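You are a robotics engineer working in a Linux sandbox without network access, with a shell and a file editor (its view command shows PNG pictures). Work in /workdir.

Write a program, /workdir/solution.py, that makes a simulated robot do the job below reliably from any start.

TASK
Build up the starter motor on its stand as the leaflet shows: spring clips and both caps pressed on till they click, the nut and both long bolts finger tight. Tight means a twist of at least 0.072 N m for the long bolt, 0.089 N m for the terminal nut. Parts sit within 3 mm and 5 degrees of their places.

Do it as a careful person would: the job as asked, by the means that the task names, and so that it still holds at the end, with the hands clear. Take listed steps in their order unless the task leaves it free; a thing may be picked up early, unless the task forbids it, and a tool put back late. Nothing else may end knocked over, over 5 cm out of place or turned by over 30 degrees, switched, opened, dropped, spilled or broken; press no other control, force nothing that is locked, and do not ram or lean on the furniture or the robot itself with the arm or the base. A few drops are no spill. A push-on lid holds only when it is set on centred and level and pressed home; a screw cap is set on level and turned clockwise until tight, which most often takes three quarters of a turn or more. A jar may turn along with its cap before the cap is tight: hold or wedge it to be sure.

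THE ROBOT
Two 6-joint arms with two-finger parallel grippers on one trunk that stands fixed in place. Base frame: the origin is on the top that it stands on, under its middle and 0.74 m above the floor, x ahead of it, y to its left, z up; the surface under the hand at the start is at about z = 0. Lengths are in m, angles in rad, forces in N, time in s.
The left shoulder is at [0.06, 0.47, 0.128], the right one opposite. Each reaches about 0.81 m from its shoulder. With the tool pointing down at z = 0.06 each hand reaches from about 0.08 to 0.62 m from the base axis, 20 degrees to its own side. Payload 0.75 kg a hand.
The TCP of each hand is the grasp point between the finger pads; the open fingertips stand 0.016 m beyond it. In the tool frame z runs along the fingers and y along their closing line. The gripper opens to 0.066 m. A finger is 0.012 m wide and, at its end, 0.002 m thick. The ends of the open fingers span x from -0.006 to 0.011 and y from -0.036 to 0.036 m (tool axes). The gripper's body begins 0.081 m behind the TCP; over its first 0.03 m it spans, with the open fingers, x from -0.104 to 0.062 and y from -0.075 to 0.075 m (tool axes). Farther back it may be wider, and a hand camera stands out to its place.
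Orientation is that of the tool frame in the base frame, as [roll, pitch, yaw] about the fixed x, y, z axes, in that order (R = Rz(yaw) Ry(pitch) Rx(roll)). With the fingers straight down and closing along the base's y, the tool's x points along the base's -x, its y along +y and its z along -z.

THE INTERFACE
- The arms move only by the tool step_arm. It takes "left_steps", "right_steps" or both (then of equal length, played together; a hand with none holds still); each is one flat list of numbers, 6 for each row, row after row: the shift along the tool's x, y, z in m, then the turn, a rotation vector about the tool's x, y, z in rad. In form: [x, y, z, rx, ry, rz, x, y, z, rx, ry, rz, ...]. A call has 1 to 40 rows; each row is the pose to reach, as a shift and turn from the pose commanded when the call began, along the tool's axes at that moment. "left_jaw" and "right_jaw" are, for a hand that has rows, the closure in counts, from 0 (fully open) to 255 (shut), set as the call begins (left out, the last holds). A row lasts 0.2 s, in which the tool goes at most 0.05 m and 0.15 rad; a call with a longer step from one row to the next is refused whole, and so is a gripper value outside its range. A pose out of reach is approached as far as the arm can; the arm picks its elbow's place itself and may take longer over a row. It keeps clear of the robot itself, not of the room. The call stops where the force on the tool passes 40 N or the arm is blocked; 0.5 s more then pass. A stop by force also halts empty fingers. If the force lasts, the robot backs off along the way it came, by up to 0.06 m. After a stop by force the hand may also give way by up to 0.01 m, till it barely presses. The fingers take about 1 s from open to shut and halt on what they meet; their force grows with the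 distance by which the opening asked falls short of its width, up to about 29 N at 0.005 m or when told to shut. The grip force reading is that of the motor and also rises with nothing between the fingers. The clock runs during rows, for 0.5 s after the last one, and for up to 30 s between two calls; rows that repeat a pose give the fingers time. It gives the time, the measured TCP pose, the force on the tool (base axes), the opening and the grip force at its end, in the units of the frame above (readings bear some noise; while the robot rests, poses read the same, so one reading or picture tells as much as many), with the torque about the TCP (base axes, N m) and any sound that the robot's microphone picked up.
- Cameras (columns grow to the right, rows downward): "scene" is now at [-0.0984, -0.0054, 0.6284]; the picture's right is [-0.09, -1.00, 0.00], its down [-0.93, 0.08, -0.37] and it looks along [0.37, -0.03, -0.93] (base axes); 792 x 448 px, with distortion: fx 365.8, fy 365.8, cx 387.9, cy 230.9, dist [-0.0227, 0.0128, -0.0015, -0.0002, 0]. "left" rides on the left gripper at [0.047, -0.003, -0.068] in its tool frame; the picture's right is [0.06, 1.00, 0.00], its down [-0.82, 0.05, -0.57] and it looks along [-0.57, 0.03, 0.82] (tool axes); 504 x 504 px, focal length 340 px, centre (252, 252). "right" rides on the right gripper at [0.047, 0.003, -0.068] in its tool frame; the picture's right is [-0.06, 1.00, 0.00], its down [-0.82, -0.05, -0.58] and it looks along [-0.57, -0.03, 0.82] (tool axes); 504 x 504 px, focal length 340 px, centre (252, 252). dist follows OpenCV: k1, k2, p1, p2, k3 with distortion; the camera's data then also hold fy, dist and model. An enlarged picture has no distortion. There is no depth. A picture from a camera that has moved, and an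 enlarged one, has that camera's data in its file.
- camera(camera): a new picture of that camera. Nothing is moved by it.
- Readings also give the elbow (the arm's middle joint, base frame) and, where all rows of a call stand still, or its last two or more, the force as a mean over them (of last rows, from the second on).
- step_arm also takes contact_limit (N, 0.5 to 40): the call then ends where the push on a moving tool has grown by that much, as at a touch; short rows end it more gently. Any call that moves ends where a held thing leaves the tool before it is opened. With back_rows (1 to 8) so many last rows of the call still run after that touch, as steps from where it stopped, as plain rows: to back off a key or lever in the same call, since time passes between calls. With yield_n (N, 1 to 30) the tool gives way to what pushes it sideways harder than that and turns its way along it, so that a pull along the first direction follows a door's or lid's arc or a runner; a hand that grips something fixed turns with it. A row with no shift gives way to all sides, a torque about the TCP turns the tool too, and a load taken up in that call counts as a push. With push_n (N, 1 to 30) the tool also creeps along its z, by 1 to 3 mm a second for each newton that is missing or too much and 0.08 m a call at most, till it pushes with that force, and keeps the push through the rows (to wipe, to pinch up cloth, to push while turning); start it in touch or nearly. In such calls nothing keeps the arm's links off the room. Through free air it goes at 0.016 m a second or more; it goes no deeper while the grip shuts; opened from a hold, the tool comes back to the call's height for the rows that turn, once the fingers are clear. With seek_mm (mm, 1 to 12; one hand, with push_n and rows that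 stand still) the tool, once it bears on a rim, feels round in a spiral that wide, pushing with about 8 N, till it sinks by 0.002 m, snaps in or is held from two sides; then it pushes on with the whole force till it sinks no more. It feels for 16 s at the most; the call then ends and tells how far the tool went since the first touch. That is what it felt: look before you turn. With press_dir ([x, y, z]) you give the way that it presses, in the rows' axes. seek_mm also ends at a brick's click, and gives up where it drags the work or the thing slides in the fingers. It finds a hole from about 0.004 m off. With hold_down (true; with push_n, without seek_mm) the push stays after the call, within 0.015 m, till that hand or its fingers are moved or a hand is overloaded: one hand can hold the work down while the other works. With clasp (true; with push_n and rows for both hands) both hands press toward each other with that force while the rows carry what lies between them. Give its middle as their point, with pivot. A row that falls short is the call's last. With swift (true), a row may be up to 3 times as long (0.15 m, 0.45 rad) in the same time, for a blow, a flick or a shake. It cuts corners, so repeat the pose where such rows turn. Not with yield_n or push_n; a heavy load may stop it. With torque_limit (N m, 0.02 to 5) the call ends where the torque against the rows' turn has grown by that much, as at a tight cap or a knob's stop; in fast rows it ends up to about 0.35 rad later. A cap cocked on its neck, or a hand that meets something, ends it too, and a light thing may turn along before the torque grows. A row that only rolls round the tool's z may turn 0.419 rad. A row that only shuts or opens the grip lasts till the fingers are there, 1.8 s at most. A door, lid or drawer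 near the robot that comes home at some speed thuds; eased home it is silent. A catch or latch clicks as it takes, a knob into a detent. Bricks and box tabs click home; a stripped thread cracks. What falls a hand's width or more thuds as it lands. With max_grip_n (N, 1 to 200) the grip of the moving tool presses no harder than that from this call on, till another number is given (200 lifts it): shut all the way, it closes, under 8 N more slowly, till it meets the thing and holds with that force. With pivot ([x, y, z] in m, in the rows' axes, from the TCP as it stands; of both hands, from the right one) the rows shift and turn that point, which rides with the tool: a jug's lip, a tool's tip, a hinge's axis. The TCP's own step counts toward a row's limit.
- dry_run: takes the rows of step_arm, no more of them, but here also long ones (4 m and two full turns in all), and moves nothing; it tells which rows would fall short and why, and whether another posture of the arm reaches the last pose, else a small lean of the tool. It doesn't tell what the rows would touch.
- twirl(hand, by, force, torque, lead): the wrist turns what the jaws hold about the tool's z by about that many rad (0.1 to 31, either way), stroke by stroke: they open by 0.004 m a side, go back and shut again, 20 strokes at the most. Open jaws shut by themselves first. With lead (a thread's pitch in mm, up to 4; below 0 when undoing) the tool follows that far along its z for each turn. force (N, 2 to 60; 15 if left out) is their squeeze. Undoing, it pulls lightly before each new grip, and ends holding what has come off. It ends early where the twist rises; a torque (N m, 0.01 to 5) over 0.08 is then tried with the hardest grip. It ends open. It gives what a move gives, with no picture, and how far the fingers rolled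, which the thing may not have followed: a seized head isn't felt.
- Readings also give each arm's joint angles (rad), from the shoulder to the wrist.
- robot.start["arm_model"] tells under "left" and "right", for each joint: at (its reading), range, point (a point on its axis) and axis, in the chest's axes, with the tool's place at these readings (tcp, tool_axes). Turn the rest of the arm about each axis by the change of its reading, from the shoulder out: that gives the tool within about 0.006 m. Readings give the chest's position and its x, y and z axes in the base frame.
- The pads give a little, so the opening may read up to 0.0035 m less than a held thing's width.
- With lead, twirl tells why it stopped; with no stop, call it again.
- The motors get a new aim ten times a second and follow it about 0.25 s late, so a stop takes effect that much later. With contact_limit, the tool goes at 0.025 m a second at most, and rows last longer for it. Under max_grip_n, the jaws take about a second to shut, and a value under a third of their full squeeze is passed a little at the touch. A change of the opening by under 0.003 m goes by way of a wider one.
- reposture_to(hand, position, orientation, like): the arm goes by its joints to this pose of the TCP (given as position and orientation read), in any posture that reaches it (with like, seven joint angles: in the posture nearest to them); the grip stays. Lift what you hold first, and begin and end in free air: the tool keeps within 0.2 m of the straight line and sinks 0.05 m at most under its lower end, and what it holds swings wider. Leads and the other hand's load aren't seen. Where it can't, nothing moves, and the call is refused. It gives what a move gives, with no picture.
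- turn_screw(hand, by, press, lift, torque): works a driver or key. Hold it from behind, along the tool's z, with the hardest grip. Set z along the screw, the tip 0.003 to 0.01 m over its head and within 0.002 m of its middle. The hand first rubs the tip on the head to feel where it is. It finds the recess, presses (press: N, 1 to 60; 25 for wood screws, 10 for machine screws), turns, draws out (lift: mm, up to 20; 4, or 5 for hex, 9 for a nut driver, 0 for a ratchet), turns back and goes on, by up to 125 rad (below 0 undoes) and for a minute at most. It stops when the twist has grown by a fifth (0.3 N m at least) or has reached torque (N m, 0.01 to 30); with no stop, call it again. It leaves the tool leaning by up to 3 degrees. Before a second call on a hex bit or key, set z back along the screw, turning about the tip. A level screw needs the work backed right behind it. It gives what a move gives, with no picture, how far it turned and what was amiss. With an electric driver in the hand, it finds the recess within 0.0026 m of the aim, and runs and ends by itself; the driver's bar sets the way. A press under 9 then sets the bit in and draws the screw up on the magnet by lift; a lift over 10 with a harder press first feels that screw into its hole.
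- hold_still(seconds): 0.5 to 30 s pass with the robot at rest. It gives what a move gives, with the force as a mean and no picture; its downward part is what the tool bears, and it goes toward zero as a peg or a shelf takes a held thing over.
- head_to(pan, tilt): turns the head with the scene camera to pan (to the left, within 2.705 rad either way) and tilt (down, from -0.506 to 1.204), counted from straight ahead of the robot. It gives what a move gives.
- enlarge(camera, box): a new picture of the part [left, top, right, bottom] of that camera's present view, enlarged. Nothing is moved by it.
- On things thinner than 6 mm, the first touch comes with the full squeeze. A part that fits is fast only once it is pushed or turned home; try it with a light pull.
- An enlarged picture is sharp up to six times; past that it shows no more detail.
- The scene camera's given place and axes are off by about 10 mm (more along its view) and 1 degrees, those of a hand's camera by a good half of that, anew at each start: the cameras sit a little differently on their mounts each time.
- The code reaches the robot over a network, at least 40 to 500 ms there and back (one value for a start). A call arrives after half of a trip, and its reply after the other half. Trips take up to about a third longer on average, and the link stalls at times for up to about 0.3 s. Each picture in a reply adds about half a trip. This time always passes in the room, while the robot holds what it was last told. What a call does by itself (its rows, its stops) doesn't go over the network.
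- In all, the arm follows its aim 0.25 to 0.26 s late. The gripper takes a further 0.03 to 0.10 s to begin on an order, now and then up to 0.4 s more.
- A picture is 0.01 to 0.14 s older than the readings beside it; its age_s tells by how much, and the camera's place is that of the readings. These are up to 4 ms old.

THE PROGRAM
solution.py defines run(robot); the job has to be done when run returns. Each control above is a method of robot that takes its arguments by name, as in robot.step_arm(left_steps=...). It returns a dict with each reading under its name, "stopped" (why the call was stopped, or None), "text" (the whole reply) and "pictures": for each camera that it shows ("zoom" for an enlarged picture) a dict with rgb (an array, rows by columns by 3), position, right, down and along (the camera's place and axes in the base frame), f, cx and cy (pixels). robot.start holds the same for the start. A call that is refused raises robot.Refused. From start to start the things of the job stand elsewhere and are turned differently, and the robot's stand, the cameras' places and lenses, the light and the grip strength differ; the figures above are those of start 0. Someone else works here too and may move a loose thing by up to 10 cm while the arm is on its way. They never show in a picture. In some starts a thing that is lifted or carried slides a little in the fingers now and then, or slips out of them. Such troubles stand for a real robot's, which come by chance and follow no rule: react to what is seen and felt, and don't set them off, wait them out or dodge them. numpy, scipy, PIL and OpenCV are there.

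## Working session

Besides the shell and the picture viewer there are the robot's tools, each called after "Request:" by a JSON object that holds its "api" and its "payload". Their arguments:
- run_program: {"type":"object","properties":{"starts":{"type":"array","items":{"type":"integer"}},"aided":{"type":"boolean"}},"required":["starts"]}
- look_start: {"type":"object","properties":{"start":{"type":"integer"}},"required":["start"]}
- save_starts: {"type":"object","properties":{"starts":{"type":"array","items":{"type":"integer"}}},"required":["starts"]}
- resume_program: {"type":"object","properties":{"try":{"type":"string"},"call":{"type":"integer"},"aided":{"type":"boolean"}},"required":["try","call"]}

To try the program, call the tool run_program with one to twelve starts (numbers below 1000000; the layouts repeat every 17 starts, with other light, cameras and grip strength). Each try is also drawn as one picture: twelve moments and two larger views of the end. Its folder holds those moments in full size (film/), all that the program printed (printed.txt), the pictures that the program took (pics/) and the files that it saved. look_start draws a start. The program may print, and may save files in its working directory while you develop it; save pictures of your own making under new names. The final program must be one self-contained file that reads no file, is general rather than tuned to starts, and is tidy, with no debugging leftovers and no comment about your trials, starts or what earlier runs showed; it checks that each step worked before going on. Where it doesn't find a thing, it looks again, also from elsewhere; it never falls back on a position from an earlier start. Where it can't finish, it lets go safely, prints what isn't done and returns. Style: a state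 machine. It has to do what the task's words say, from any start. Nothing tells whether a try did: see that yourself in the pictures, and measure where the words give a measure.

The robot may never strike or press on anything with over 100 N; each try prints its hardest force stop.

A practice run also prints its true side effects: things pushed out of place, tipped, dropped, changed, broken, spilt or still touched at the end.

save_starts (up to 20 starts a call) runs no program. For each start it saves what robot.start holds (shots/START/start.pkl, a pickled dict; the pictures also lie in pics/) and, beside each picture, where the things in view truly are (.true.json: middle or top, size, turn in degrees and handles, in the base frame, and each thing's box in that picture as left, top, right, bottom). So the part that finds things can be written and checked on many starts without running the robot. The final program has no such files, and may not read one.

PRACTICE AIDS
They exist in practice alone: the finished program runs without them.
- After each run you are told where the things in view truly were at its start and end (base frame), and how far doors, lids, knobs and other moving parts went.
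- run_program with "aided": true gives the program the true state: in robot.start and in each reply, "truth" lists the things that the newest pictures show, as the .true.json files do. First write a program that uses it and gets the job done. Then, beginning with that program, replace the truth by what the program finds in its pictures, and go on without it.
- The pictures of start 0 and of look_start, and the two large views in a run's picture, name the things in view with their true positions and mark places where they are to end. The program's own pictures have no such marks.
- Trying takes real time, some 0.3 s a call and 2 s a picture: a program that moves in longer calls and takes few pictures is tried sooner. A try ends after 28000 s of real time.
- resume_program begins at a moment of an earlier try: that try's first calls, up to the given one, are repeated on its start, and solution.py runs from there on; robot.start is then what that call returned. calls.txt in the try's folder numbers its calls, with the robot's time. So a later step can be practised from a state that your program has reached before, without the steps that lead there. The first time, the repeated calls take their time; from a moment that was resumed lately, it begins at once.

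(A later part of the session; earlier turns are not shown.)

```bash
cd /workdir && cat src/60_job*
```

```text
# ---------------------------------------------------------------- the job

class Job:
    """A state machine: each state is a method that does one thing, checks it and names the next state."""

    ATTEMPTS = 12

    def __init__(self, robot):
        self.robot, self.table = robot, Table(robot)
        self.hands = {side: Hand(robot, side, self.table) for side in ("left", "right")}
        self.todo, self.failures, self.tried = list(STEPS), 0, []
        self.hand = self.hands["left"]
        self.part = self.grip = self.hole = self.lifted = self.turn = self.level = self.aim = self.misses = None

    @property
    def step(self):
        return self.todo[0]

    @property
    def spent(self):
        return self.failures > self.ATTEMPTS

    @property
    def clicked(self):
        return self.table.clicks > 0

    @property
    def proud(self):
        """How far above its seat the part should stand for now."""
        return 0 if self.step.click and self.clicked else self.step.proud

    def run(self, state):
        while state:
            checkpoint(self, state)
            try:
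                state = state()
            except (Trouble, self.robot.Refused, np.linalg.LinAlgError) as trouble:
                log("trouble", self, trouble)
                print(f"Trouble: {trouble}.")
                self.failures += 1
                state = None if self.failures > self.ATTEMPTS + 2 else self.recover
        print("Not done: " + ", ".join(step.kind.name for step in self.todo) if self.todo else "The motor is built up.")

    # ------------------------------------------------------------ finding and taking a part

    def prepare(self):
        self.robot.head_to(pan=0, tilt=1.2)
        self.table.room.put("unseen", np.eye(4), [(200, 0, 300, 450, 0, 200)])
        for hand in self.hands.values():
            hand.regain_command()
            hand.park()
        del self.table.room.things["unseen"]
        return self.survey

    def survey(self):
        for hand in self.hands.values():
            hand.park()
        self.table.survey([step.kind for step in self.todo], self.step.kind if self.failures else None)
        log("survey", self, [part.kind for part in self.table.loose if tilt_of(part.T) > 0.6])
        return self.choose

    def search(self):
        """Looks for the next part with the hands' cameras, where the head's does not show it."""
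        kind = self.step.kind
        for hand in sorted(self.hands.values(), key=lambda hand: hand is not self.hand):
            self.use(hand)
            for x, y, yaw in ((170, 220, 1.2), (20, 150, 2.0), (20, 300, 2.0), (330, 100, 1.2), (330, 330, 0.4)):
                goal = hand.facing(np.array([x, hand.sign * y, 0]), 330, self.failures % 3 * 0.3 - hand.sign * yaw, 0.3)
                q, wanted = hand.reach(goal), [kind]
                if q is not None and hand.gap(q, hand_points(OPEN)) > 12:
                    hand.travel(goal, OPEN)
                    self.table.find_loose([hand.picture()], wanted, kind)
                    if not wanted:
                        return self.choose
        raise Trouble(f"the {kind.name} is not to be seen")

    def use(self, hand):
        """Makes this hand the working one, with the other one out of its way."""
        if self.hand is not hand:
            self.hand.park()
        self.hand = hand
        if not hand.calibrated:
            hand.calibrate()

    def choose(self):
        """Takes the part for the next step, and the hand on its side."""
        if not self.todo:
            return self.finish
        parts = [part for part in self.table.loose if part.kind is self.step.kind]
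        if not parts:
            self.failures += 1
            return self.survey if self.failures < 2 else self.finish if self.spent else self.search
        self.part = max(parts, key=lambda part: self.table.room.gap(part.T[None, :3, 3] + (0, 0, 10), (part, "table")))
        self.use(self.hands["left" if self.part.T[1, 3] > 0 else "right"])
        return self.examine

    def examine(self):
        """After trouble a part on the table may have fallen over; a look from aslant tells how it stands or lies."""
        hand, part, kind = self.hand, self.part, self.part.kind
        if self.failures and kind.rests and apply(part.T, kind.outside)[:, 2].min() < 2.5:
            middle = apply(part.T, (0, 0, kind.height / 2))
            yaws = np.array([0, 1, -1, 2, -2, 3, -3, 4]) * np.pi / 4 + np.sin(2 * self.failures) - hand.sign * 1.2
            for goal in islice(hand.viewpoints(middle, 125 + kind.height, yaws, -0.25, (part,)), 1):
                hand.travel(goal, OPEN)
                view = hand.picture()
                hand.sight_loose(view, part, hand.sight_lie(view, part))
                log("part", self, part.T, part.T)
        return self.plan

    def best_turn(self, hand, hold):
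        """How well, and turned which way, the hand can set the part on its seat if it holds it so."""
        step, seat, ranked = self.step, self.table.seat(self.step), []
        for turn in np.radians(range(0, 360, step.kind.period if step.kind.period >= 180 else 30)):
            goal = seat @ flat(0, 0, 0, turn) @ inv(hold)
            facing = np.arctan2(-goal[1, 0], -goal[0, 0]) - yaw_of(self.table.stand)
            off = min([abs(wrap(facing - aim)) for aim in np.radians(step.aims)], default=0)
            q = hand.reach(flat(0, 0, step.entry + 15) @ goal) if off < 0.6 else None
            if q is not None and q[2] > 0.4:
                room = hand.gap(q, hand_points(OPEN / 2), [*self.table.fitted.values(), "stand"])
                ranked.append((min(room, 15) / 5 - 5 * off - abs(q[5]) - abs(q[3]), turn))
        return max(ranked, default=None)

    def best_grip(self, awkward):
        """The grip that leaves the hand most room at the part and, if it can be had, serves at the seat."""
        hand, part, best = self.hand, self.part, None
        grips = part.kind.grips(part.T, awkward)
        for grip in grips:
            goal = part.T @ grip.T
            leeway = hand.leeway(goal, grip.opening)
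            room = hand.clearance(goal, grip.opening, grip.span[0], (part,)) if leeway > -5 else -np.inf
            failed = sum(np.linalg.norm(twist(inv(T) @ goal) * (1, 1, 1, 40, 40, 40)) < 6 for T in self.tried)
            grip.merit += min(room, 8 + room / 10) + 2 * min(0, leeway - 4) - 6 * (not grip.final) - 3 * failed
        for grip in sorted(grips, key=lambda grip: -grip.merit)[:120 if awkward else 30]:
            if grip.merit <= (best.merit if best else -40):
                break
            if grip.final and self.best_turn(hand, inv(grip.T)) is None:
                grip.final, grip.merit = False, grip.merit - (np.inf if part.kind.lean else 6)
            if grip.merit > (best.merit if best else -40) and hand.allowed(part.T @ grip.T, grip.opening):
                best = grip
        return best

    def plan(self):
        """Settles on a grip: a handy one if it has room, or else an awkward one or one of the other hand."""
        first = self.hand
        other, = (hand for hand in self.hands.values() if hand is not first)
        plans = []
        for hand, awkward in ((first, False), (first, True), (other, False))[:3 if abs(self.part.T[1, 3]) < 150 else 2]:
            if all(grip.merit < -3 for _, grip in plans):
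                self.use(hand)
                plans += [(hand, grip) for grip in [self.best_grip(awkward)] if grip]
        if not plans:
            self.table.forget(self.part)
            raise Trouble(f"the {self.part.kind.name} is out of reach")
        hand, self.grip = max(plans, key=lambda plan: plan[1].merit)
        log("grips", self, self.grip.merit, hand.side, np.degrees(np.pi - tilt_of(self.part.T @ self.grip.T)), self.grip.opening, self.grip.final)
        self.use(hand)
        return self.approach

    def approach(self):
        """Goes over the part and finds it with the hand's camera; plans anew where it stands otherwise than thought."""
        hand, part, kind = self.hand, self.part, self.part.kind
        before, standing = part.T, tilt_of(part.T) < 0.6
        distance = max(40, kind.height - kind.tips + 10) if standing else 50
        hand.travel(short_of(part.T @ self.grip.T, distance, self.grip.endwise), self.grip.opening)
        hand.sight_loose(hand.picture(), part, before)
        log("part", self, before, part.T)
        change = twist(inv(before) @ part.T)
        if np.linalg.norm(change[:3]) < 6 and np.linalg.norm(change[3:]) < 0.25:
            return self.grasp
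        self.failures += 0.5
        return self.finish if self.spent else self.plan

    def grasp(self):
        hand, part, grip = self.hand, self.part, self.grip
        hand.lower(part.T @ grip.T, 0, grip.endwise)
        hand.shut_on(part.kind, grip.span)
        hold = inv(hand.tool) @ part.T
        hold[1, 3] = inv(grip.T)[1, 3]
        hand.carry(part, hold)
        self.table.forget(part)
        standing = tilt_of(part.T) < 0.6
        if part.kind.lean and part.T[2, 3] < 10:
            self.hole = part.T[:3, 3] if standing else None
        hand.rise(self.step.entry + 10 if standing and part.T[2, 3] > 10 else 65 if part.kind.lean else 30)
        hand.check_held()
        self.lifted = hand.tool
        self.failures += not grip.final
        return self.size_up if grip.final else self.set_down

    def size_up(self):
        """Looks how the part sits in the fingers, over the place that it was lifted from."""
        hand = self.hand
        if np.linalg.norm(hand.miss(self.lifted)) > 5:
            hand.travel(self.lifted)
        hand.check_held(hand.picture(), plain=True)
        return self.bring

    def landings(self):
        """Tool poses that set the held part down at a free place, those with most room now and for the next grip first."""
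        hand, kind = self.hand, self.part.kind
        if kind.lean and self.hole is not None:
            places, U = [self.hole], inv(hand.hold)
        else:
            places, U = self.table.free_places(hand.sign)[:10], kind.landing(hand.hold)[1]
        following = U @ hand.hold @ max(kind.grips(U @ hand.hold, False), key=lambda grip: grip.merit).T
        spots = [flat(*at) @ turn for at in places for turn in turns(range(0, 360, 30))]
        rooms = [min(hand.clearance(spot @ T, hand.span[1] + 10, hand.span[0]) for T in (U, following)) for spot in spots]
        return [spots[i] @ U for i in np.argsort(rooms)[::-1][:20] if rooms[i] > -np.inf]

    def set_down(self):
        """Sets the held part down, as nearly upright as it goes, where it can be taken anew."""
        hand, part, kind = self.hand, self.part, self.part.kind
        goal = next((goal for goal in self.landings() if hand.allowed(goal)), None)
        if goal is None:
            raise Trouble(f"there is no place for the {kind.name}")
        log("landing", self, goal[:3, 3], np.degrees(np.pi - tilt_of(goal)), np.degrees(tilt_of(goal @ hand.hold)))
        hand.travel(flat(0, 0, 65 if kind.lean else 20) @ goal)
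        hand.check_held()
        hand.lower(flat(0, 0, 2) @ goal)
        hand.move(flat(0, 0, -1) @ goal, pace=3, push=2)
        T = hand.tool @ hand.hold
        hand.let_go(10)
        self.table.put(part, T if tilt_of(T) > 0.6 else flat(*T[:2, 3], 4 * bool(kind.lean), yaw_of(T)))
        self.table.loose.append(part)
        hand.rise(max(35, kind.height - kind.tips + 10))
        return self.finish if self.spent else self.examine

    # ------------------------------------------------------------ fitting it

    def goal(self, rise=0.0):
        """The tool pose that has the held part so far over its seat."""
        return flat(*self.aim, rise) @ self.table.seat(self.step) @ flat(0, 0, 0, self.turn) @ inv(self.hand.hold)

    def height(self):
        """How far over its seat the held part is."""
        return -self.hand.miss(self.goal())[2]

    def bring(self):
        """Carries the part over its seat, turned the way that suits the hand best."""
        best = self.best_turn(self.hand, self.hand.hold)
        if best is None:
            raise Trouble(f"the place of the {self.step.kind.name} is out of reach")
        self.turn, self.level, self.misses, self.aim = best[1], self.step.entry, [], np.zeros(2)
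        self.hand.travel(self.goal(self.level + 8))
        self.table.clicks = min(self.table.clicks, 0)
        return self.align

    def align(self):
        """Lines the part up with its seat by what the camera shows of both."""
        hand, base = self.hand, self.table.base_of(self.step)
        for _ in range(3):
            view = hand.picture()
            hand.check_held(view)
            hand.sight_motor(view)
            if base:
                seen = hand.sight(view, base.kind.shape, base.T, spread(0.3, 0.3, 0.1, 0.1, 0.1, 0.4), self.table.screens(base))
                if seen is not None:
                    self.table.put(base, flat(*seen[:2, 3], base.T[2, 3], yaw_of(seen)))
            goal = self.goal(self.level + 4)
            off, turn = hand.miss(goal), rotvec(goal @ inv(hand.tool))
            log("align", self, off, np.degrees(turn))
            if np.hypot(*off[:2]) < 2.5 and abs(off[2]) < 6 and np.linalg.norm(turn) < 0.035:
                break
            hand.move(goal, pace=4)
        return self.insert

    def insert(self):
        """Lowers the part by stages, and stops where it does not follow."""
        hand, step = self.hand, self.step
        above, first = self.goal(self.level + 2), max(self.level - 4.5, step.proud)
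        hand.move(above, pace=3)
        hand.settle(above)
        log("entry", self, hand.miss(above))
        for rise in np.linspace(first, step.proud, int((first - step.proud) / 7 + 1.9)):
            last = rise <= step.proud
            hand.move(self.goal(rise), pace=3.5, push=0)
            log("stage", self, rise, hand.miss(self.goal(rise)))
            if (1.2 if last else 2.8) < self.height() - rise < 6.5:
                hand.move(self.goal(rise), pace=3, push=3)
                log("pushed", self, rise, hand.miss(self.goal(rise)))
            if self.height() > rise + (step.drop if last else 2.8):
                return self.back_off
        if not hand.holds:
            raise Trouble(f"the {step.kind.name} is no longer in the hand")
        return self.press if step.click else self.release

    def back_off(self):
        """The part bears on a rim: lifts it off, and aims where the opening most likely is."""
        hand, step = self.hand, self.step
        self.misses.append(self.aim - hand.miss(self.goal())[:2])
        if len(self.misses) > 7:
            raise Trouble(f"the {step.kind.name} does not go in")
        self.level = self.height() if self.height() < step.entry - 10 else max(self.height(), step.entry)
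        places = np.mgrid[-2:2.1:0.2, -2:2.1:0.2].reshape(2, -1).T
        chance = np.exp(-0.5 * (places ** 2).sum(1) / 0.7 ** 2)
        for miss in self.misses:
            chance *= 1 - 0.8 * np.exp(-0.5 * ((places - miss) ** 2).sum(1) / 0.5 ** 2)
        self.aim = places[chance.argmax()]
        log("missed", self, self.misses[-1], self.height(), self.aim)
        hand.move(self.goal(self.level + 4), pace=3)
        return self.align

    def bear_down(self, forces):
        for force in forces:
            if not self.clicked:
                self.hand.move(flat(0, 0, -1) @ self.hand.tool, pace=3, push=force)
                log("pressed", self, force, self.hand.tool[:3, 3], self.hand.width, self.table.clicks)

    def press(self):
        """Presses the part home, ever harder, till it clicks."""
        self.bear_down((5, 8, 11, 14))
        if not self.clicked:
            self.hand.relax()
            self.hand.check_held(self.hand.picture())
            log("unclicked", self, self.height())
            if self.height() > self.step.proud + 2:
                return self.back_off
        return self.release

    def release(self):
        """Lets go; a part that has clicked is kept pressed meanwhile, or the hand would pull it off again."""
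        kind = self.part.kind
        self.hand.let_go(10, 4 if self.clicked else 0)
        self.hand.rise(max(35, kind.height - kind.tips + 10))
        return self.verify

    def poke(self):
        """Presses with the shut fingertips on a part that has not clicked, then on its fellows, one of which may have come undone."""
        hand, kind = self.hand, self.step.kind
        facing = np.arctan2(-hand.tool[1, 0], -hand.tool[0, 0])
        for step in [self.step] + [step for step in self.table.fitted if step.kind is kind]:
            if not self.clicked:
                yaw = np.radians(step.aims[0]) + yaw_of(self.table.stand) if step.aims else facing
                goal = upright(*apply(self.table.seat(step), (0, 0, kind.height + step.proud)), yaw) @ pose((-4, 0, -FINGERTIPS))
                hand.travel(flat(0, 0, 12) @ goal, 0)
                hand.sight_motor(hand.picture())
                hand.lower(flat(0, 0, 1) @ goal)
                hand.move(flat(0, 0, -step.proud) @ goal, pace=2, push=2)
                self.bear_down((5, 8, 11, 14, 18))
                hand.move(flat(0, 0, 22) @ goal, pace=8)
        if not self.clicked:
            raise Trouble(f"the {kind.name} does not click")
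        return self.inspect

    def offset(self, T):
        """How far a pose of the part lies beside its place and above it, and its lean and turn in degrees."""
        step = self.step
        U = inv(self.table.seat(step)) @ T
        turn = wrap(yaw_of(U), np.radians(step.kind.period)) if step.kind.period >= 180 else 0
        return np.hypot(*U[:2, 3]), U[2, 3], np.degrees(tilt_of(U)), np.degrees(abs(turn))

    def accept(self, seen):
        """If the part is seen in its place, notes it there and names the next state."""
        step, seat = self.step, self.table.seat(self.step)
        aside, above, lean, turn = self.offset(seen)
        unclicked = step.click and not self.clicked
        if aside < 2.5 and -3.5 < above < 2.8 + self.proud and max(lean, turn) < (12 if unclicked else 4.5):
            self.table.forget(self.part)
            self.table.put(self.part, flat(*(seat[:2, 3] + np.clip((seen - seat)[:2, 3], -1.2, 1.2)), seat[2, 3], yaw_of(seen)))
            return self.poke if unclicked else self.tighten if step.torque else self.book
        return None

    def verify(self):
        """Looks whether the part has stayed where the hand left it, and whether that is its place."""
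        hand, part, step = self.hand, self.part, self.step
        view = hand.picture()
        hand.sight_motor(view, [(part.kind.shape, part.T, 1.5)])
        expected = flat(*self.table.seat(step)[:3, 3] + (0, 0, self.proud), yaw_of(part.T))
        seen = hand.sight(view, part.kind.shape, expected, spread(0.6, 0.6, 2.5, 1, 1, 2), self.table.screens(part), least=0.4)
        log("verify", self, self.table.seat(step), part.T, seen)
        return seen is not None and self.accept(seen) or self.inspect

    def tighten(self):
        """Screws the part down, stroke by stroke, with the hand on its axis."""
        hand, part, step, kind = self.hand, self.part, self.step, self.step.kind
        goals = [part.T @ upright(0, 0, step.proud + kind.tips + FINGERTIPS + 1, turn) for turn in np.radians(HEXAGON)]
        ways = [(q, goal) for goal in goals if (q := hand.reach(goal)) is not None]
        if not ways:
            raise Trouble(f"the {kind.name} is out of reach")
        first, last = hand.roll_range(ways[0][0])
        log("range", self, first, last)
        q, goal = min(ways, key=lambda way: (way[0][5] < first, way[0][5]))
        hand.travel(flat(0, 0, 25) @ goal, kind.width + 9)
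        hand.lower(goal)
        rolled, tight = 0.0, False
        while not tight:
            if rolled > 60:
                raise Trouble(f"the {kind.name} does not get tight")
            aim = flat(0, 0, -min(step.proud, rolled * step.pitch / 2 / np.pi)) @ goal @ flat(0, 0, 0, hand.q[5] - q[5])
            if np.linalg.norm(hand.miss(aim)) > 1.6:
                hand.move(aim, pace=3)
            hand.shut_on(kind, (kind.width, kind.width))
            if rolled == 0:
                hand.move(hand.tool, push=2)
            start = hand.q[5]
            tight = not hand.roll(last - start, 0.27, torque_limit=0.11) and self.wrench()
            rolled += max(hand.q[5] - start, 0.5)
            log("rolled", self, rolled, hand.miss(goal), hand.twist_felt * 100)
            hand.let_go(10)
            if not tight:
                hand.roll(-np.floor((hand.q[5] - first) / (np.pi / 3)) * np.pi / 3, 0.41)
        hand.rise(30)
        return self.check_tight

    def wrench(self):
        """Turns on by small steps; tells whether the twist rose well over what counts as tight."""
        hand, most = self.hand, 0.0
        for _ in range(10):
            hand.roll(0.02, 0.02)
            most = max(most, hand.twist_felt)
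            log("twisted", self, 100 * hand.twist_felt, hand.width)
            if most > self.step.torque + 0.07:
                break
        return most > self.step.torque + 0.035

    def check_tight(self):
        """A part that is tight has gone all the way down its thread."""
        hand, part = self.hand, self.part
        view = hand.picture()
        hand.sight_motor(view, [(part.kind.shape, part.T, 1.5)])
        seen = hand.sight(view, part.kind.shape, part.T, spread(0.4, 0.4, 2.5, 0.5, 0.5, 8), self.table.screens(part), part.kind.turns(10))
        log("verify", self, self.table.seat(self.step), part.T, seen)
        if seen is None or self.offset(seen)[1] > 3:
            raise Trouble(f"the {part.kind.name} is not screwed down")
        self.table.put(part, flat(*part.T[:3, 3], yaw_of(seen)))
        return self.book

    def book(self):
        self.table.fitted[self.todo.pop(0)] = self.part
        self.part, self.grip, self.failures, self.tried, self.table.clicks = None, None, 0, [], 0
        return self.choose

    def finish(self):
        for hand in self.hands.values():
            hand.park()

    # ------------------------------------------------------------ after trouble

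    def recover(self):
        """Gets the hand clear, and takes the step up again from a state that fits."""
        hand, spent = self.hand, self.spent
        if self.table.stand is None or not self.todo:
            return None if spent else self.prepare
        at_motor = np.linalg.norm((hand.tool - self.table.stand)[:2, 3]) < 110
        if self.grip:
            self.tried.append(self.part.T @ self.grip.T)
        if hand.part and hand.holds:
            hand.rise(np.clip(self.step.entry + 10 - self.height(), 10, 150) if at_motor and self.misses is not None else 20)
            anew = not self.grip.final or self.failures % 2 == 0 and not hand.part.kind.lean
            return self.set_down if spent or anew else self.size_up
        hand.carry(None)
        if self.part not in self.table.loose:
            self.table.forget(self.part)
        hand.picture()
        hand.let_go(12)
        hand.rise(50)
        hand.picture()
        return self.finish if spent else self.inspect if at_motor and self.part else self.survey

    def inspect(self):
        """Looks at the seat from two sides. A part that sits askew there is taken again."""
        hand, part, step = self.hand, self.part, self.step
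        seat, views = self.table.seat(step), []
        inward = np.radians(step.aims[0]) + yaw_of(self.table.stand) if step.aims else -hand.sign * 1.2
        for turn in (0.6, -0.6, 0, 1.3, -1.3):
            goal = hand.facing(apply(seat, (0, 0, part.kind.height)), 150, inward + turn, -0.15)
            q = hand.reach(goal)
            if len(views) < 2 and q is not None and hand.gap(q, hand_points(OPEN)) > 8:
                hand.travel(goal, OPEN)
                views.append(hand.picture())
                hand.sight_motor(views[-1])
        others = self.table.screens(Part(part.kind, seat), part)
        fits = [locate(views, part.kind.shape, seat @ flat(0, 0, rise), doubt, others, part.kind.turns(15), tries=5)
                for rise, doubt in ((self.proud, spread(0.8, 0.8, 3, 1.5, 1.5, 5)), (min(step.entry, 8), spread(3, 3, 5, 10, 10, 8)))
                if views]
        for fit in fits:
            log("inspected", self, fit.score, fit.count, inv(seat) @ fit.T)
        fit = max(fits, key=lambda fit: fit.score - 0.05 * (fit is not fits[0]), default=None)
        if fit is None or fit.score < 0.4:
            self.table.forget(part)
            return self.survey
        self.table.put(part, fit.T)
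        stuck = step.click and not self.clicked and self.failures % 3 >= 2
        return not stuck and self.accept(fit.T) or self.plan
```

```bash
cd /workdir && cat src/50_arm* src/45_room*
```

```text
# ---------------------------------------------------------------- one arm

class Trouble(Exception):
    """A step did not go as it should."""


def upright(x, y, z, yaw=0.0, lean=0.0):
    """A tool pose with the fingers down; at yaw 0 its camera looks ahead, and a lean makes it look steeper."""
    return flat(x, y, z, yaw) @ pose(turn=(0, np.pi + lean, 0))


def short_of(goal, distance, endwise=False):
    """The tool pose so far above the goal, or so far back along the fingers."""
    return goal @ pose((0, 0, -distance)) if endwise else flat(0, 0, distance) @ goal


class Arm:
    """Moves one hand to true poses.

    The readings come from the motors, so a Kalman filter learns from pictures how the true hand lies to
    them. The joints are soft and stick, so each is commanded past its aim by what it is known to trail.
    """

    BASE, ZEROS, SAG, MOUNT, PLAY = slice(0, 4), slice(4, 10), slice(10, 13), slice(13, 19), slice(19, 25)
    PLAY_SIZE = 0.0008
    STIFFNESS = np.array([43, 265, 227, 10.4, 37, 10.4])                 # N m for each rad
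    TRAIL_DOUBT = np.array([1.2, 3, 2.5, 1.5, 1.5, 1.5]) / 1000
    JITTER = np.array([0.8, 1.5, 3, 1, 2, 1.5]) / 1000
    CROSSING = 92.0                                                      # the least height of a way across the table

    def __init__(self, robot, side, room):
        self.robot, self.side, self.room = robot, side, room
        self.load, self.weight, self.foot = np.zeros((0, 3)), 0.0, np.array([0, 0, FINGERTIPS])
        model, start = robot.start["arm_model"][side], robot.start
        self.joints = [j for j, axis in enumerate(model["axis"]) if np.any(axis)]
        chest = np.eye(4)
        chest[:3, :3], chest[:3, 3] = np.transpose(start["chest axes"]), 1000 * np.array(start["chest position"])
        self.axes = np.array(model["axis"])[self.joints] @ chest[:3, :3].T
        self.axes /= np.linalg.norm(self.axes, axis=1)[:, None]
        self.pivots = apply(chest, 1000 * np.array(model["point"])[self.joints])
        self.rest, self.limits = np.array(model["at"])[self.joints], np.array(model["range"])[self.joints]
        self.limits[4, 0] = 0.2                                          # with its wrist straight the arm cannot be steered
        self.q = self.rest.copy()
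        self.rest_pose = self.command = self._read_pose(start)
        self.lens = inv(self.rest_pose) @ View(start["pictures"][side]).T
        self.x = np.zeros(25)
        self.P = np.diag(np.r_[2.5, 2.5, 1.5, 0.005, [0.02] * 3, [0.04] * 3, [0.004] * 3,
                               [5.0] * 3, [0.009] * 3, [self.PLAY_SIZE] * 6] ** 2)
        self.heading, self.trim = np.zeros(6), np.zeros((6, 2))
        self.trim_doubt = self.TRAIL_DOUBT[:, None, None] ** 2 * np.eye(2)
        self.reply, self.width = start, 1000 * start[side + "_width"]

    def _read_pose(self, reply):
        turn = Rotation.from_euler("xyz", reply[self.side + "_orientation"]).as_rotvec()
        return pose(1000 * np.array(reply[self.side + "_position"]), turn)

    def chain(self, q):
        """The tool pose at these joint angles, each joint's pivot, and how each joint moves the tool."""
        T, pivots, axes = np.eye(4), [], []
        for axis, pivot, turn in zip(self.axes, self.pivots, q - self.rest):
            pivots.append(apply(T, pivot))
            axes.append(T[:3, :3] @ axis)
            step = pose(turn=axis * turn)
            step[:3, 3] = pivot - step[:3, :3] @ pivot
            T = T @ step
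        T, pivots, axes = T @ self.rest_pose, np.array(pivots), np.array(axes)
        return T, pivots, np.c_[np.cross(axes, T[:3, 3] - pivots), axes].T

    def solve(self, T, q):
        """The joint angles near q that give this pose by the plain chain, or None."""
        for _ in range(25):
            now, _, J = self.chain(q)
            error = np.r_[T[:3, 3] - now[:3, 3], rotvec(T @ inv(now))]
            if np.abs(error[:3]).max() < 0.005 and np.abs(error[3:]).max() < 2e-5:
                return q
            step = np.linalg.lstsq(J, error, rcond=None)[0]
            q = q + step * min(1.0, 0.4 / np.abs(step).max())
        return None

    def loads(self, q):
        """How hard the arm's weight bears on shoulder, elbow and wrist, each about 1 at full stretch."""
        T, pivots, J = self.chain(q)
        out = np.cross(J[3:, 1], (0, 0, 1))
        upper, fore, hand = np.diff(np.vstack([pivots[[1, 2, 4]], T[:3, 3]]) @ out)
        return np.array([(1.3 * upper + fore + 0.3 * hand) / 500, (fore + 0.3 * hand) / 300, hand / 200])

    def _slack(self, q, x):
        slack = x[self.ZEROS] + x[self.PLAY]
        slack[[1, 2, 4]] += x[self.SAG] * self.loads(q)
        return slack

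    def _base(self, x):
        return flat(180, 0) @ flat(*x[self.BASE]) @ flat(-180, 0)

    def tool_at(self, q, x=None):
        x = self.x if x is None else x
        return self._base(x) @ self.chain(q + self._slack(q, x))[0]

    def mount(self, x=None):
        error = (self.x if x is None else x)[self.MOUNT]
        return self.lens @ pose(error[:3], error[3:])

    @property
    def tool(self):
        return self.tool_at(self.q)

    def joints_for(self, T, q=None):
        """The readings at which the tool truly stands at T, or None where it cannot."""
        q = self.q if q is None else q
        bent = self.solve(inv(self._base(self.x)) @ T, q + self._slack(q, self.x))
        if bent is None:
            return None
        found = bent - self._slack(bent, self.x)
        return found if (self.spare(found) > np.minimum(0.05, self.spare(q) - 0.01)).all() else None

    def spare(self, q):
        """How far each joint is from its limits."""
        return np.minimum(q - self.limits[:, 0], self.limits[:, 1] - q)

    def reach(self, T):
        """The readings for a pose anywhere on the table, with the elbow up, or None."""
        q = np.array([0, 0, 1.5, 0, 1.6, 0])
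        bearing = lambda U: np.arctan2(*(apply(U, (0, 0, -200)) - self.pivots[0])[1::-1])
        q[0] = wrap(bearing(T) - bearing(self.chain(q)[0])) * np.sign(self.axes[0, 2])
        U, _, J = self.chain(q)
        q[5] = np.clip(wrap(yaw_of(T @ inv(U))) * np.sign(J[5, 5]), -2.9, 2.9)
        return self.joints_for(T, q)

    def _sensitivity(self, predict):
        T = predict(self.x)
        return T, np.array([twist(inv(T) @ predict(self.x + d)) * 1e5 for d in np.eye(25) * 1e-5]).T

    def _camera_at(self, x):
        return self.tool_at(self.q, x) @ self.mount(x)

    def camera_doubt(self):
        """The camera's pose, and its covariance in the camera's own axes."""
        T, H = self._sensitivity(self._camera_at)
        return T, H @ self.P @ H.T

    def _learn(self, predict, seen, cov):
        before = self.x.copy()
        for _ in range(3):
            T, H = self._sensitivity(predict)
            gain = self.P @ H.T @ np.linalg.inv(H @ self.P @ H.T + cov)
            self.x = before + gain @ (twist(inv(T) @ seen) + H @ (self.x - before))
        self.P = self.P - gain @ H @ self.P
        self.P = (self.P + self.P.T) / 2

    def learn_camera(self, seen, cov):
        self._learn(self._camera_at, seen, cov + spread(0.08, 0.08, 0.08, 0.03, 0.03, 0.03))

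    def learn_mount(self, seen, cov):
        self._learn(self.mount, seen, cov + spread(0.1, 0.1, 0.1, 0.05, 0.05, 0.05))

    def _note(self, reading):
        q = self.solve(reading, self.q)
        keep = np.ones(25)
        keep[self.PLAY] = np.exp(-np.abs(q - self.q).max() / 0.3)
        self.x = self.x * keep
        self.P = self.P * np.outer(keep, keep) + np.diag((1 - keep ** 2) * self.PLAY_SIZE ** 2)
        keep = np.exp(-np.abs(q - self.q)[:5].max() / 1.5)
        self.trim = self.trim * keep
        self.trim_doubt = self.trim_doubt * keep ** 2 + (1 - keep ** 2) * self.TRAIL_DOUBT[:, None, None] ** 2 * np.eye(2)
        self.q = q

    def take(self, reply):
        """Takes in the readings of a reply."""
        self.reply, self.width = reply, 1000 * reply[self.side + "_width"]
        reading = self._read_pose(reply)
        if np.abs(np.array(reply[self.side + "_joint angles"])[self.joints] - self.q).max() > 0.5:
            self.q = np.array(reply[self.side + "_joint angles"])[self.joints]
            self.x[self.PLAY] = 0
        self._note(reading)
        if reply["stopped"]:
            self.command = reading

    def picture(self, box=None):
        """A view from the hand's camera, of the whole field or enlarged."""
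        if box is None:
            picture = self.robot.camera(camera=self.side)["pictures"][self.side]
        else:
            picture = self.robot.enlarge(camera=self.side, box=box)["pictures"]["zoom"]
        view = View(picture)
        self._note(view.T @ inv(self.lens))
        view.T = self._camera_at(self.x)
        return view

    def lag(self, q, heading, push=0.0):
        """How far each joint's command has to lead it, moving the given way (0: amid its dead band)
        and pushing down with so many N."""
        load = self.loads(q)[0]
        droop = np.array([0, 6 - 24 * load, -4, 0, 0, 0]) / 1000 + self.trim[:, 0]
        friction = np.array([2.2, 6 + 13.5 * abs(load), 5.5, 1.5, 3.3, 2.5]) / 1000 + self.trim[:, 1]
        T, _, J = self.chain(q + self._slack(q, self.x))
        lever = T[:3, :3] @ self.load.mean(0) if len(self.load) else np.zeros(3)
        rise = J[2] + np.cross(J[3:].T, lever)[:, 2]
        return droop + friction * heading + (self.weight - push) * rise / 1000 / self.STIFFNESS

    def learn_lag(self, aim, moved):
        """Learns from where the joints that were moved through free air have come to rest."""
        for j in np.flatnonzero(moved):
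            h, doubt = np.array([1, self.heading[j]]), self.trim_doubt[j]
            gain = doubt @ h / (h @ doubt @ h + self.JITTER[j] ** 2)
            self.trim[j] += gain * np.clip(aim[j] - self.q[j], -4 * self.TRAIL_DOUBT[j], 4 * self.TRAIL_DOUBT[j])
            self.trim_doubt[j] += (0.2 * self.TRAIL_DOUBT[j]) ** 2 * np.eye(2) - np.outer(gain, h @ doubt)

    def send(self, commands, jaw=None, **options):
        """Plays a list of commanded poses, one a row, with further rows where a step is too long."""
        rows, last = [], self.command
        for T in commands:
            step = twist(inv(last) @ T)
            n = int(max(np.linalg.norm(step[:3]) / 48, np.linalg.norm(step[3:]) / 0.145)) + 1
            rows += [last @ pose(step[:3] * i / n, step[3:] * i / n) for i in range(1, n + 1)]
            last = T
        if jaw is not None:
            options[self.side + "_jaw"] = int(round(np.clip(255 * (1 - jaw / OPEN), 0, 255)))
        while rows:
            steps = np.array([twist(inv(self.command) @ T) for T in rows[:40]])
            sudden = np.flatnonzero(np.linalg.norm(np.diff(steps[:, 3:], axis=0), axis=1) > 0.149)
            n = sudden[0] + 1 if len(sudden) else len(steps)
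            options[self.side + "_steps"] = (steps[:n] * (0.001, 0.001, 0.001, 1, 1, 1)).ravel().tolist()
            reply = self.robot.step_arm(**options)
            self.command, rows = rows[n - 1], rows[n:]
            self.take(reply)
            if reply["stopped"] or "out of reach" in reply["text"]:
                self.regain_command()
                raise Trouble(f"the {self.side} arm stopped short: {reply['stopped'] or 'out of reach'}")

    def regain_command(self):
        """Gives the arm a known commanded pose again, where it stands."""
        T = self.chain(self.q + self.lag(self.q, np.zeros(6)))[0]
        turn = Rotation.from_matrix(T[:3, :3]).as_euler("xyz")
        self.heading = np.zeros(6)
        with suppress(self.robot.Refused):
            reply = self.robot.reposture_to(hand=self.side, position=(T[:3, 3] / 1000).tolist(), orientation=turn.tolist(),
                                            like=list(self.reply[self.side + "_joint angles"]))
            self.command = T
            self.take(reply)

    def line(self, goals, pace=40.0, q=None):
        """Joint angles along straight lines through the goals, pace mm apart."""
        q = self.q if q is None else q
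        last, path = self.tool_at(q), []
        for goal in goals:
            shift, turn = goal[:3, 3] - last[:3, 3], rotvec(goal @ inv(last))
            n = int(max(np.linalg.norm(shift) / pace, np.linalg.norm(turn) / min(0.12, pace / 150))) + 1
            for i in range(1, n + 1):
                T = pose(last[:3, 3] + shift * i / n, turn * i / n)
                T[:3, :3] = T[:3, :3] @ last[:3, :3]
                q = self.joints_for(T, q)
                if q is None:
                    raise Trouble(f"the {self.side} hand cannot reach a pose")
                path.append(q)
            last = goal
        return path

    def swing(self, start, end):
        """Joint angles that go evenly from start to end, a row apart."""
        poses = [self.chain(start + (end - start) * t)[0] for t in np.linspace(0, 1, 7)]
        steps = np.array([twist(inv(a) @ b) for a, b in zip(poses, poses[1:])])
        n = int(6 * max(np.linalg.norm(steps[:, :3], axis=1).max() / 44, np.linalg.norm(steps[:, 3:], axis=1).max() / 0.135)) + 1
        return [start + (end - start) * i / n for i in range(1, n + 1)]

    def gap(self, q, hand, without=()):
        """How near the arm, the given points of its hand and its load come to anything."""
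        T, pivots, J = self.chain(q + self._slack(q, self.x))
        base, heel = self._base(self.x), pivots[2] - 0.2 * np.cross(J[3:, 1], pivots[2] - pivots[1])
        joints = np.vstack([heel, pivots[2:5], apply(T, (0, 0, -130))])
        links = np.vstack([np.linspace(a, b, 6) for a, b in zip(joints, joints[1:])])
        points = apply(base @ T, np.vstack([hand, self.load]))
        return min(self.room.gap(points, without), self.room.gap(apply(base, links), (self.side, *without)) - 25)

    def raised(self, q, height, pace=42):
        """The way straight up from q to this height, or as far as the arm gets."""
        T, path = self.tool_at(q), []
        for z in np.linspace(T[2, 3], height, int(max(height - T[2, 3], 0) / pace + 1.99))[1:]:
            q = self.joints_for(flat(0, 0, z - T[2, 3]) @ T, q)
            if q is None or q[2] < 0.3:
                break
            path.append(q)
        return path

    def route(self, end, width):
        """The lowest clear way to the joint angles end: up, across and down."""
        hand = hand_points(max(width, self.width))
        gap = lambda q: self.gap(q, hand, (self.side,))
        levels = np.maximum([self.tool[2, 3], self.tool_at(end)[2, 3]], self.CROSSING + self.foot[2])
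        if np.abs(end - self.q).max() < 0.1:
            levels = [self.tool[2, 3], self.tool_at(end)[2, 3]]
        tightest = min(gap(self.q), gap(end), 0) - 5
        for margin, detour in ((12, False), (12, True), (5, False), (5, True), (0, False), (tightest, False)):
            for height in [min(levels)] + list(np.arange(max(levels), 400, 20)):
                up, down = self.raised(self.q, height), self.raised(end, height, 24)
                stops = [(up or [self.q])[-1], (down or [end])[-1]]
                if detour:
                    middle = self.reach(upright(200, np.sign(self.pivots[0, 1]) * 230, np.clip(height, 150, 300)))
                    stops[1:1] = [np.r_[middle[:5], stop[5]] for stop in stops]
                across = [q for a, b in zip(stops, stops[1:]) for q in self.swing(a, b)]
                finer = [(a + b) / 2 for a, b in zip(stops[:1] + across, across)]
                if all(gap(q) > margin for q in stops[:1] + across + finer):
                    return up + across + (down[-2::-1] + [0.3 * down[0] + 0.7 * end, end] if down else [])
        raise Trouble(f"the {self.side} hand finds no clear way")

    def follow(self, path, rest=1, jaw=None, push=None, **options):
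        """Leads each joint along the path by what it trails. With a push (N) it is to touch something."""
        start = last = self.q
        commands = []
        for q in path:
            moving = np.abs(q - last) > 0.0007
            self.heading = np.where(moving, np.sign(q - last), self.heading)
            last = np.where(moving, q, last)
            commands.append(self.chain(q + self.lag(q, self.heading))[0])
        if push:
            commands += [self.chain(q + self.lag(q, self.heading, force))[0] for force in np.linspace(0, push, int(push / 3) + 2)[1:]]
        self.send(commands + commands[-1:] * rest, jaw, **options)
        log("follow", self, start, path, push, rest, last != start)
        if push is None and rest:
            self.learn_lag(path[-1], last != start)

    def move(self, *goals, pace=40.0, **options):
        """Goes through the true poses in straight lines."""
        path = self.line(goals, pace)
        if max(abs(q[1] - self.q[1]) for q in path) < 0.01:
            self.heading[1], path = 0, [self.without_shoulder(q) for q in path]
        self.follow(path, **options)

    def without_shoulder(self, q):
        """The shoulder sticks most, so the other joints stand in for a small turn of it, at the cost of a slight lean."""
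        T, _, J = self.chain(q + self._slack(q, self.x))
        J = np.vstack([J[:3] + np.cross(J[3:].T, T[:3, :3] @ self.foot).T, 20 * J[3:]])
        turn = self.q[1] - q[1]
        return q + np.insert(np.linalg.lstsq(np.delete(J, 1, 1), -J[:, 1] * turn, rcond=None)[0], 1, turn)

    def travel(self, goal, jaw=None, rest=2):
        """Goes to a pose by a clear way."""
        end = self.reach(goal)
        if end is None:
            raise Trouble(f"the {self.side} hand cannot reach a pose")
        self.follow(self.route(end, jaw or 0), rest, jaw)

    def rise(self, height):
        """Goes straight up by so much, or as far as the arm gets."""
        top = self.tool[2, 3] + height
        self.follow(self.raised(self.q, top, 12) or [self.q], rest=2)

    def settle(self, goal, within=0.6):
        """Corrects the foot's place sideways, at about the height that it has."""
        for _ in range(2):
            miss = self.miss(goal)
            if np.hypot(*miss[:2]) < within:
                break
            self.move(flat(0, 0, -np.clip(miss[2], -1.5, 1.5)) @ goal, pace=10)

    def relax(self, jaw=None, push=0.0):
        """Stops pushing, or pushes down with no more than so many N, without moving."""
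        self.heading = np.zeros(6)
        self.send([self.chain(self.q + self.lag(self.q, self.heading, push))[0]], jaw)

    def roll(self, angle, pace, **options):
        """Turns the wrist alone, so many rad a row; tells whether it went all the way."""
        turns = np.linspace(0, angle, int(abs(angle) / pace) + 2)[1:]
        rows = np.c_[np.zeros((len(turns), 5)), turns].ravel().tolist()
        reply = self.robot.step_arm(**{self.side + "_steps": rows}, **options)
        self.command = self.command @ flat(0, 0, 0, angle)
        self.take(reply)
        if reply["stopped"] or "out of reach" in reply["text"]:
            self.regain_command()
            return False
        return True

    def objections(self, path):
        """Which of these joint angles the robot's own guard would not let the arm reach."""
        over = self.raised(path[0], 170, 200) or path[:1]
        lead_in, steps = list(np.linspace(self.q, over[-1], 7)[1:]), [np.zeros(6)]
        for q in lead_in + list(path):
            step = twist(inv(self.command) @ self.chain(q)[0])
            other_way = step[3:] * (1 - 2 * np.pi / (np.linalg.norm(step[3:]) + 1e-9))
            steps.append(np.r_[step[:3] / 1000, min(step[3:], other_way, key=lambda turn: np.linalg.norm(turn - steps[-1][3:]))])
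        answer = self.robot.dry_run(**{self.side + "_steps": np.ravel(steps[1:]).tolist()})["text"]
        short = re.search(r"fall short: row ([\d, ]+)", answer)
        log("guard", self, answer)
        rows = [int(row) - 1 - len(lead_in) for row in re.findall(r"\d+", short[1])] if short else []
        return [row for row in rows if row >= 0]

    def miss(self, goal):
        """How far the foot of the hand or its load is from where it would be with the tool at goal."""
        return apply(goal, self.foot) - apply(self.tool, self.foot)


# ---------------------------------------------------------------- room to move in

def fingers(width):
    """The two fingers at this opening, in the tool frame."""
    shape = Shape(1.0)
    for side in (1, -1):
        near, far, outer, back, inner, *root = (np.array(
            [(9.04, 0, 15.3), (-0.56, -0.08, 15), (9.04, 1.35, 16.3), (15.31, 15.11, -15), (-13.23, 3.51, -20),
             (-0.56, 1.35, 16), (-11.5, 15, -15), (16, 3.5, -20), (-25, 7, -55), (22, 7, -55), (-25, 35, -50), (23, 35, -50)])
            + (0, width / 2, 0)) * (1, side, 1)
        for a, b in ((near, far), (outer, back), (far, inner)):
            shape.line(a, b)
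        shape.hull([near, far, outer, back, inner] + root)
    return shape


@lru_cache(maxsize=None)
def hand_points(width, pads=True):
    """Points on the outside of the hand at this opening, in the tool frame."""
    points = []
    for z in (16, 10, 3, -5, -15, -26, -37, -48, -62):
        back = 16 - z
        xs = np.linspace(np.clip(-0.6 - 0.36 * back, -25, -6 * pads), min(9 + 0.25 * back, 26), 3 + (back > 12) + (back > 40))
        ys = np.linspace(0.1 * back, min(1.4 + 0.44 * back, 28), 2 + (back > 25)) + width / 2
        points += [(x, side * y, z) for x in xs for y in ys for side in (1, -1)]
    rail, camera, housing, motor = (-22, 22, 76, -76, -102), (22, 62, 10, -70, -92), (-113, -40, 24, -97, -138), (-40, 26, 26, -88, -160)
    for x0, x1, half, low, high in (rail, camera, housing, motor):
        xs, ys, zs = (np.linspace(a, b, int(abs(b - a) / 12) + 2) for a, b in ((x0, x1), (-half, half), (low, high)))
        points += [(x, y, low) for x in xs for y in ys]
        points += [(x, y, z) for z in zs[:0:-2] for x in xs for y in ys if x in (x0, x1) or abs(y) == half]
    return np.array(points, float)


class Room:
    """What stands on the table, each thing as a few upright blocks with rounded corners."""

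    def __init__(self):
        self.things = {}

    def put(self, name, T, blocks):
        """Each block is x, y, half length, half width, corner radius and top, in the thing's frame."""
        rows = [np.r_[apply(T, (x, y, 0))[:2], yaw_of(T), hx, hy, r, top + T[2, 3]] for x, y, hx, hy, r, top in blocks]
        self.things[name] = np.array(rows)

    def gap(self, points, without=()):
        """The least distance from the points to anything but the things named."""
        blocks = np.vstack([rows for name, rows in self.things.items() if name not in without])
        low, high = points.min(0) - 40, points.max(0) + 40
        size = np.hypot(blocks[:, 3], blocks[:, 4])[:, None] + blocks[:, 5:6]
        blocks = blocks[((blocks[:, :2] + size > low[:2]) & (blocks[:, :2] - size < high[:2])).all(1) & (blocks[:, 6] > low[2])]
        if not len(blocks):
            return 40.0
        x, y, yaw, hx, hy, r, top = blocks.T[:, :, None]
        dx, dy, c, s = points[:, 0] - x, points[:, 1] - y, np.cos(yaw), np.sin(yaw)
        u, v = np.abs(c * dx + s * dy) - hx, np.abs(c * dy - s * dx) - hy
        aside = np.hypot(np.maximum(u, 0), np.maximum(v, 0)) + np.minimum(np.maximum(u, v), 0) - r
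        above = points[:, 2] - top
        gaps = np.hypot(np.maximum(aside, 0), np.maximum(above, 0)) + np.minimum(np.maximum(aside, above), 0)
        return min(40.0, float(gaps.min()))

    def screens(self, point, eye, without=()):
        """Whether the point lies in or behind anything but the things named, as seen from eye."""
        return self.gap(np.linspace(point, point + 0.6 * (eye - point), 80), without) < 0
```

```bash
cd /workdir && cat tools/data.py tools/lib.py && ls runs | tr '\n' ' ' && ls shots | tr '\n' ' ' && ls runs/029_start67 && ls runs/029_start67/pics | head -20 && grep -h fingers runs/02[89]*/note.txt | head -40
```

```text
import pickle,glob,json,os,numpy as np,cv2
np.set_printoptions(precision=4,suppress=True,linewidth=200)
def rundir(n): return glob.glob(f'/workdir/runs/{int(n):03d}_*')[0]
def load(n):
    """list of log entries; entries with a picture get 'file','num','cam'"""
    d=n if isinstance(n,str) else rundir(n)
    L=pickle.load(open(d+'/log.pkl','rb'))
    fs=sorted([f for f in glob.glob(d+'/pics/*.png') if not os.path.basename(f).startswith('000')],key=lambda f:int(os.path.basename(f).split('_')[0]))
    E=[e for e in L if e['call'] in('camera','enlarge')]
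    if len(E)!=len(fs): print('mismatch',len(E),len(fs))
    for e,f in zip(E[::-1],fs[::-1]):
        e['file']=f; e['num']=int(os.path.basename(f).split('_')[0]); e['cam']=e['args']['camera']
    return L
def pic(e):
    p=dict(list(e['reply']['pictures'].values())[0]); p['rgb']=cv2.imread(e['file'])[:,:,::-1].copy(); return p
"""offline access to the sources"""
import glob,sys
sys.path.insert(0,'/workdir/tools')
from data import *
for _f in sorted(glob.glob('/workdir/src/[0-6]*.py')):
    exec(compile(open(_f).read(),_f,'exec'))
def overlay(view,items,sc=1,crop=None,label=None):
    im=cv2.resize(view.rgb[:,:,::-1],None,fx=sc,fy=sc,interpolation=cv2.INTER_CUBIC).copy()
    cols=[(0,255,255),(255,0,255),(255,255,0),(0,255,0),(0,128,255)]
    allp=[]
    for k,it in enumerate(items):
        sh,T=it[:2]; t=Trace(view,sh,T,it[2] if len(it)>2 else ())
        for p in t.pixels:
            q=(p+0.5)*sc-0.5; x,y=int(round(q[0])),int(round(q[1])); im[y:y+1+(sc>1.9),x:x+1+(sc>1.9)]=cols[k%5]
        allp.append(t.pixels)
    if crop is not None:
        c=(np.vstack(allp[:1]).mean(0)*sc).astype(int) if len(allp[0]) else np.array(im.shape[1::-1])//2
        x=int(np.clip(c[0]-crop//2,0,max(0,im.shape[1]-crop))); y=int(np.clip(c[1]-crop//2,0,max(0,im.shape[0]-crop))); im=im[y:y+crop,x:x+crop].copy()
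    if label: cv2.putText(im,str(label),(3,14),0,0.45,(255,255,255),1)
    return im
def sheet(ims,cols,out='/tmp/a.png'):
    h=max(i.shape[0] for i in ims); w=max(i.shape[1] for i in ims); rows=(len(ims)+cols-1)//cols
    W=np.zeros((h*rows,w*cols,3),np.uint8)
    for k,i in enumerate(ims): W[(k//cols)*h:(k//cols)*h+i.shape[0],(k%cols)*w:(k%cols)*w+i.shape[1]]=i
    cv2.imwrite(out,W)
def tw(T): 
    t=twist(T); return np.r_[t[:3],np.degrees(t[3:])].round(2)
002_start0 003_start0 004_start0 005_start0 006_start0 007_start0 008_start0 009_start0 010_start0 011_start1 011_start11 011_start13 011_start2 011_start3 011_start5 011_start7 011_start9 012_start0 013_start0 014_start0 015_start0 015_start1 015_start2 015_start3 016_start1 017_start1 018_start1 019_start1 020_start17 020_start21 020_start23 020_start25 021_start17 022_start12 022_start13 022_start16 022a_start1 023_start12 024_start2 025_start18 025_start29 025_start30 025_start33 026_start33 027_start33 028_start35 028_start46 028_start47 028_start50 029_start52 029_start63 029_start64 029_start67 0 1 10 11 12 13 14 15 16 2 3 4 5 6 7 8 9 calls.txt
ck.pkl
film
film.png
fits.pkl
log.pkl
note.txt
pics
printed.txt
servo.pkl
solution.py
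000_left.json
000_left.png
000_right.json
000_right.png
000_scene.json
000_scene.png
007_scene.json
007_scene.png
008_zoom.json
008_zoom.png
009_zoom.json
009_zoom.png
012_left.json
012_left.png
014_left.json
014_left.png
017_left.json
017_left.png
021_left.json
021_left.png
10     fingers fingers 0.85 110 [-2.4  3.4  1.8  0.1  0.2 -0.4] ± [0.1 0.1 0.2 0.2 0.2]
12     fingers fingers 0.95 110 [-2.4  3.4  1.8  0.1  0.3 -0.4] ± [0.1 0.1 0.2 0.2 0.2]
131     fingers fingers 0.92 110 [ 6.  -5.2  1.7  0.4  0.4  0.2] ± [0.1 0.1 0.2 0.2 0.2]
133     fingers fingers 0.93 110 [ 2.5 -4.9  6.6  0.5  0.3  0.4] ± [0.1 0.1 0.2 0.2 0.2]
596   trouble the fingers missed the brush
616   trouble the fingers missed the brush
10     fingers fingers 0.94 110 [-2.4  1.1  3.1  0.   0.2 -0.1] ± [0.1 0.1 0.2 0.2 0.2]
12     fingers fingers 0.94 110 [ 1.1  1.3 -1.8 -0.   0.2 -0.2] ± [0.1 0.1 0.2 0.2 0.2]
125     fingers fingers 0.95 110 [ 4.4  6.6 -0.6 -0.1 -0.  -0. ] ± [0.1 0.1 0.2 0.2 0.2]
127     fingers fingers 0.87 110 [ 4.3  6.7 -0.6 -0.   0.1  0. ] ± [0.1 0.1 0.2 0.2 0.2]
10     fingers fingers 0.92 112 [-2.  -6.6 -4.1 -0.3  0.4 -0.3] ± [0.1 0.1 0.2 0.2 0.2]
12     fingers fingers 0.94 112 [-2.  -6.6 -4.1 -0.3  0.4 -0.3] ± [0.1 0.1 0.2 0.2 0.2]
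129     fingers fingers 0.96 110 [ 2.2  4.2 -2.8  0.4  0.4  0.2] ± [0.1 0.1 0.2 0.2 0.2]
131     fingers fingers 0.89 110 [-2.9  4.6  4.6  0.5  0.4  0.2] ± [0.1 0.1 0.2 0.2 0.2]
10     fingers fingers 0.94 110 [ 4.7  1.5 -1.6 -0.3 -0.1 -0.2] ± [0.1 0.1 0.2 0.2 0.2]
12     fingers fingers 0.95 110 [ 1.2  1.3  3.2 -0.2  0.  -0.2] ± [0.1 0.1 0.2 0.2 0.2]
134     fingers fingers 0.95 110 [ 3.  -1.  -4.3  0.3 -0.1  0.5] ± [0.1 0.1 0.2 0.2 0.2]
136     fingers fingers 0.9 110 [ 1.2 -0.8 -1.8  0.3  0.   0.5] ± [0.1 0.1 0.2 0.2 0.2]
10     fingers fingers 0.95 110 [ 2.  -2.5 -1.2  0.6 -0.1  0.2] ± [0.1 0.1 0.2 0.2 0.2]
12     fingers fingers 0.88 110 [ 0.2 -2.4  1.2  0.6  0.   0.2] ± [0.1 0.1 0.2 0.2 0.2]
98     fingers fingers 0.95 110 [ 2.6 -1.6  5.2  0.1  0.9 -0.2] ± [0.1 0.1 0.2 0.2 0.2]
100     fingers fingers 0.88 110 [ 6.  -1.4  0.3  0.   1.1 -0.2] ± [0.1 0.1 0.2 0.2 0.2]
10     fingers fingers 0.94 110 [-2.2 -3.4  2.3 -0.3  0.  -0. ] ± [0.1 0.1 0.2 0.2 0.2]
12     fingers fingers 0.94 110 [-0.5 -3.5 -0.2 -0.4  0.1 -0. ] ± [0.1 0.1 0.2 0.2 0.2]
86     fingers fingers 0.91 112 [-5.2  3.5  0.2 -0.2  0.3 -0.8] ± [0.1 0.1 0.2 0.2 0.2]
88     fingers fingers 0.85 112 [-3.4  3.6 -2.3 -0.1  0.4 -0.6] ± [0.1 0.1 0.2 0.2 0.2]
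10     fingers fingers 0.95 110 [ 1.1 -3.  -2.6  0.6 -0.5  0.1] ± [0.1 0.1 0.2 0.2 0.2]
12     fingers fingers 0.91 110 [-0.6 -2.9 -0.2  0.7 -0.5  0.1] ± [0.1 0.1 0.2 0.2 0.2]
87     fingers fingers 0.94 110 [1.6 5.1 5.4 0.1 0.3 0.2] ± [0.1 0.1 0.2 0.2 0.2]
89     fingers fingers 0.88 110 [3.2 5.2 3.  0.1 0.4 0.2] ± [0.1 0.1 0.2 0.2 0.2]
10     fingers fingers 0.74 111 [-1.   4.2 -1.8  1.1  0.2  3.1] ± [0.1 0.1 0.2 0.2 0.3]
12     fingers fingers 0.75 110 [-0.2 -2.7 -1.6 -0.2  0.2 -1.2] ± [0.1 0.1 0.2 0.2 0.3]
26   trouble the fingers missed the drive pinion
63   trouble the fingers missed the drive pinion
80   trouble the fingers missed the drive pinion
97   trouble the fingers missed the drive pinion
114   trouble the fingers missed the drive pinion
131   trouble the fingers missed the drive pinion
148   trouble the fingers missed the drive pinion
165   trouble the fingers missed the drive pinion
```

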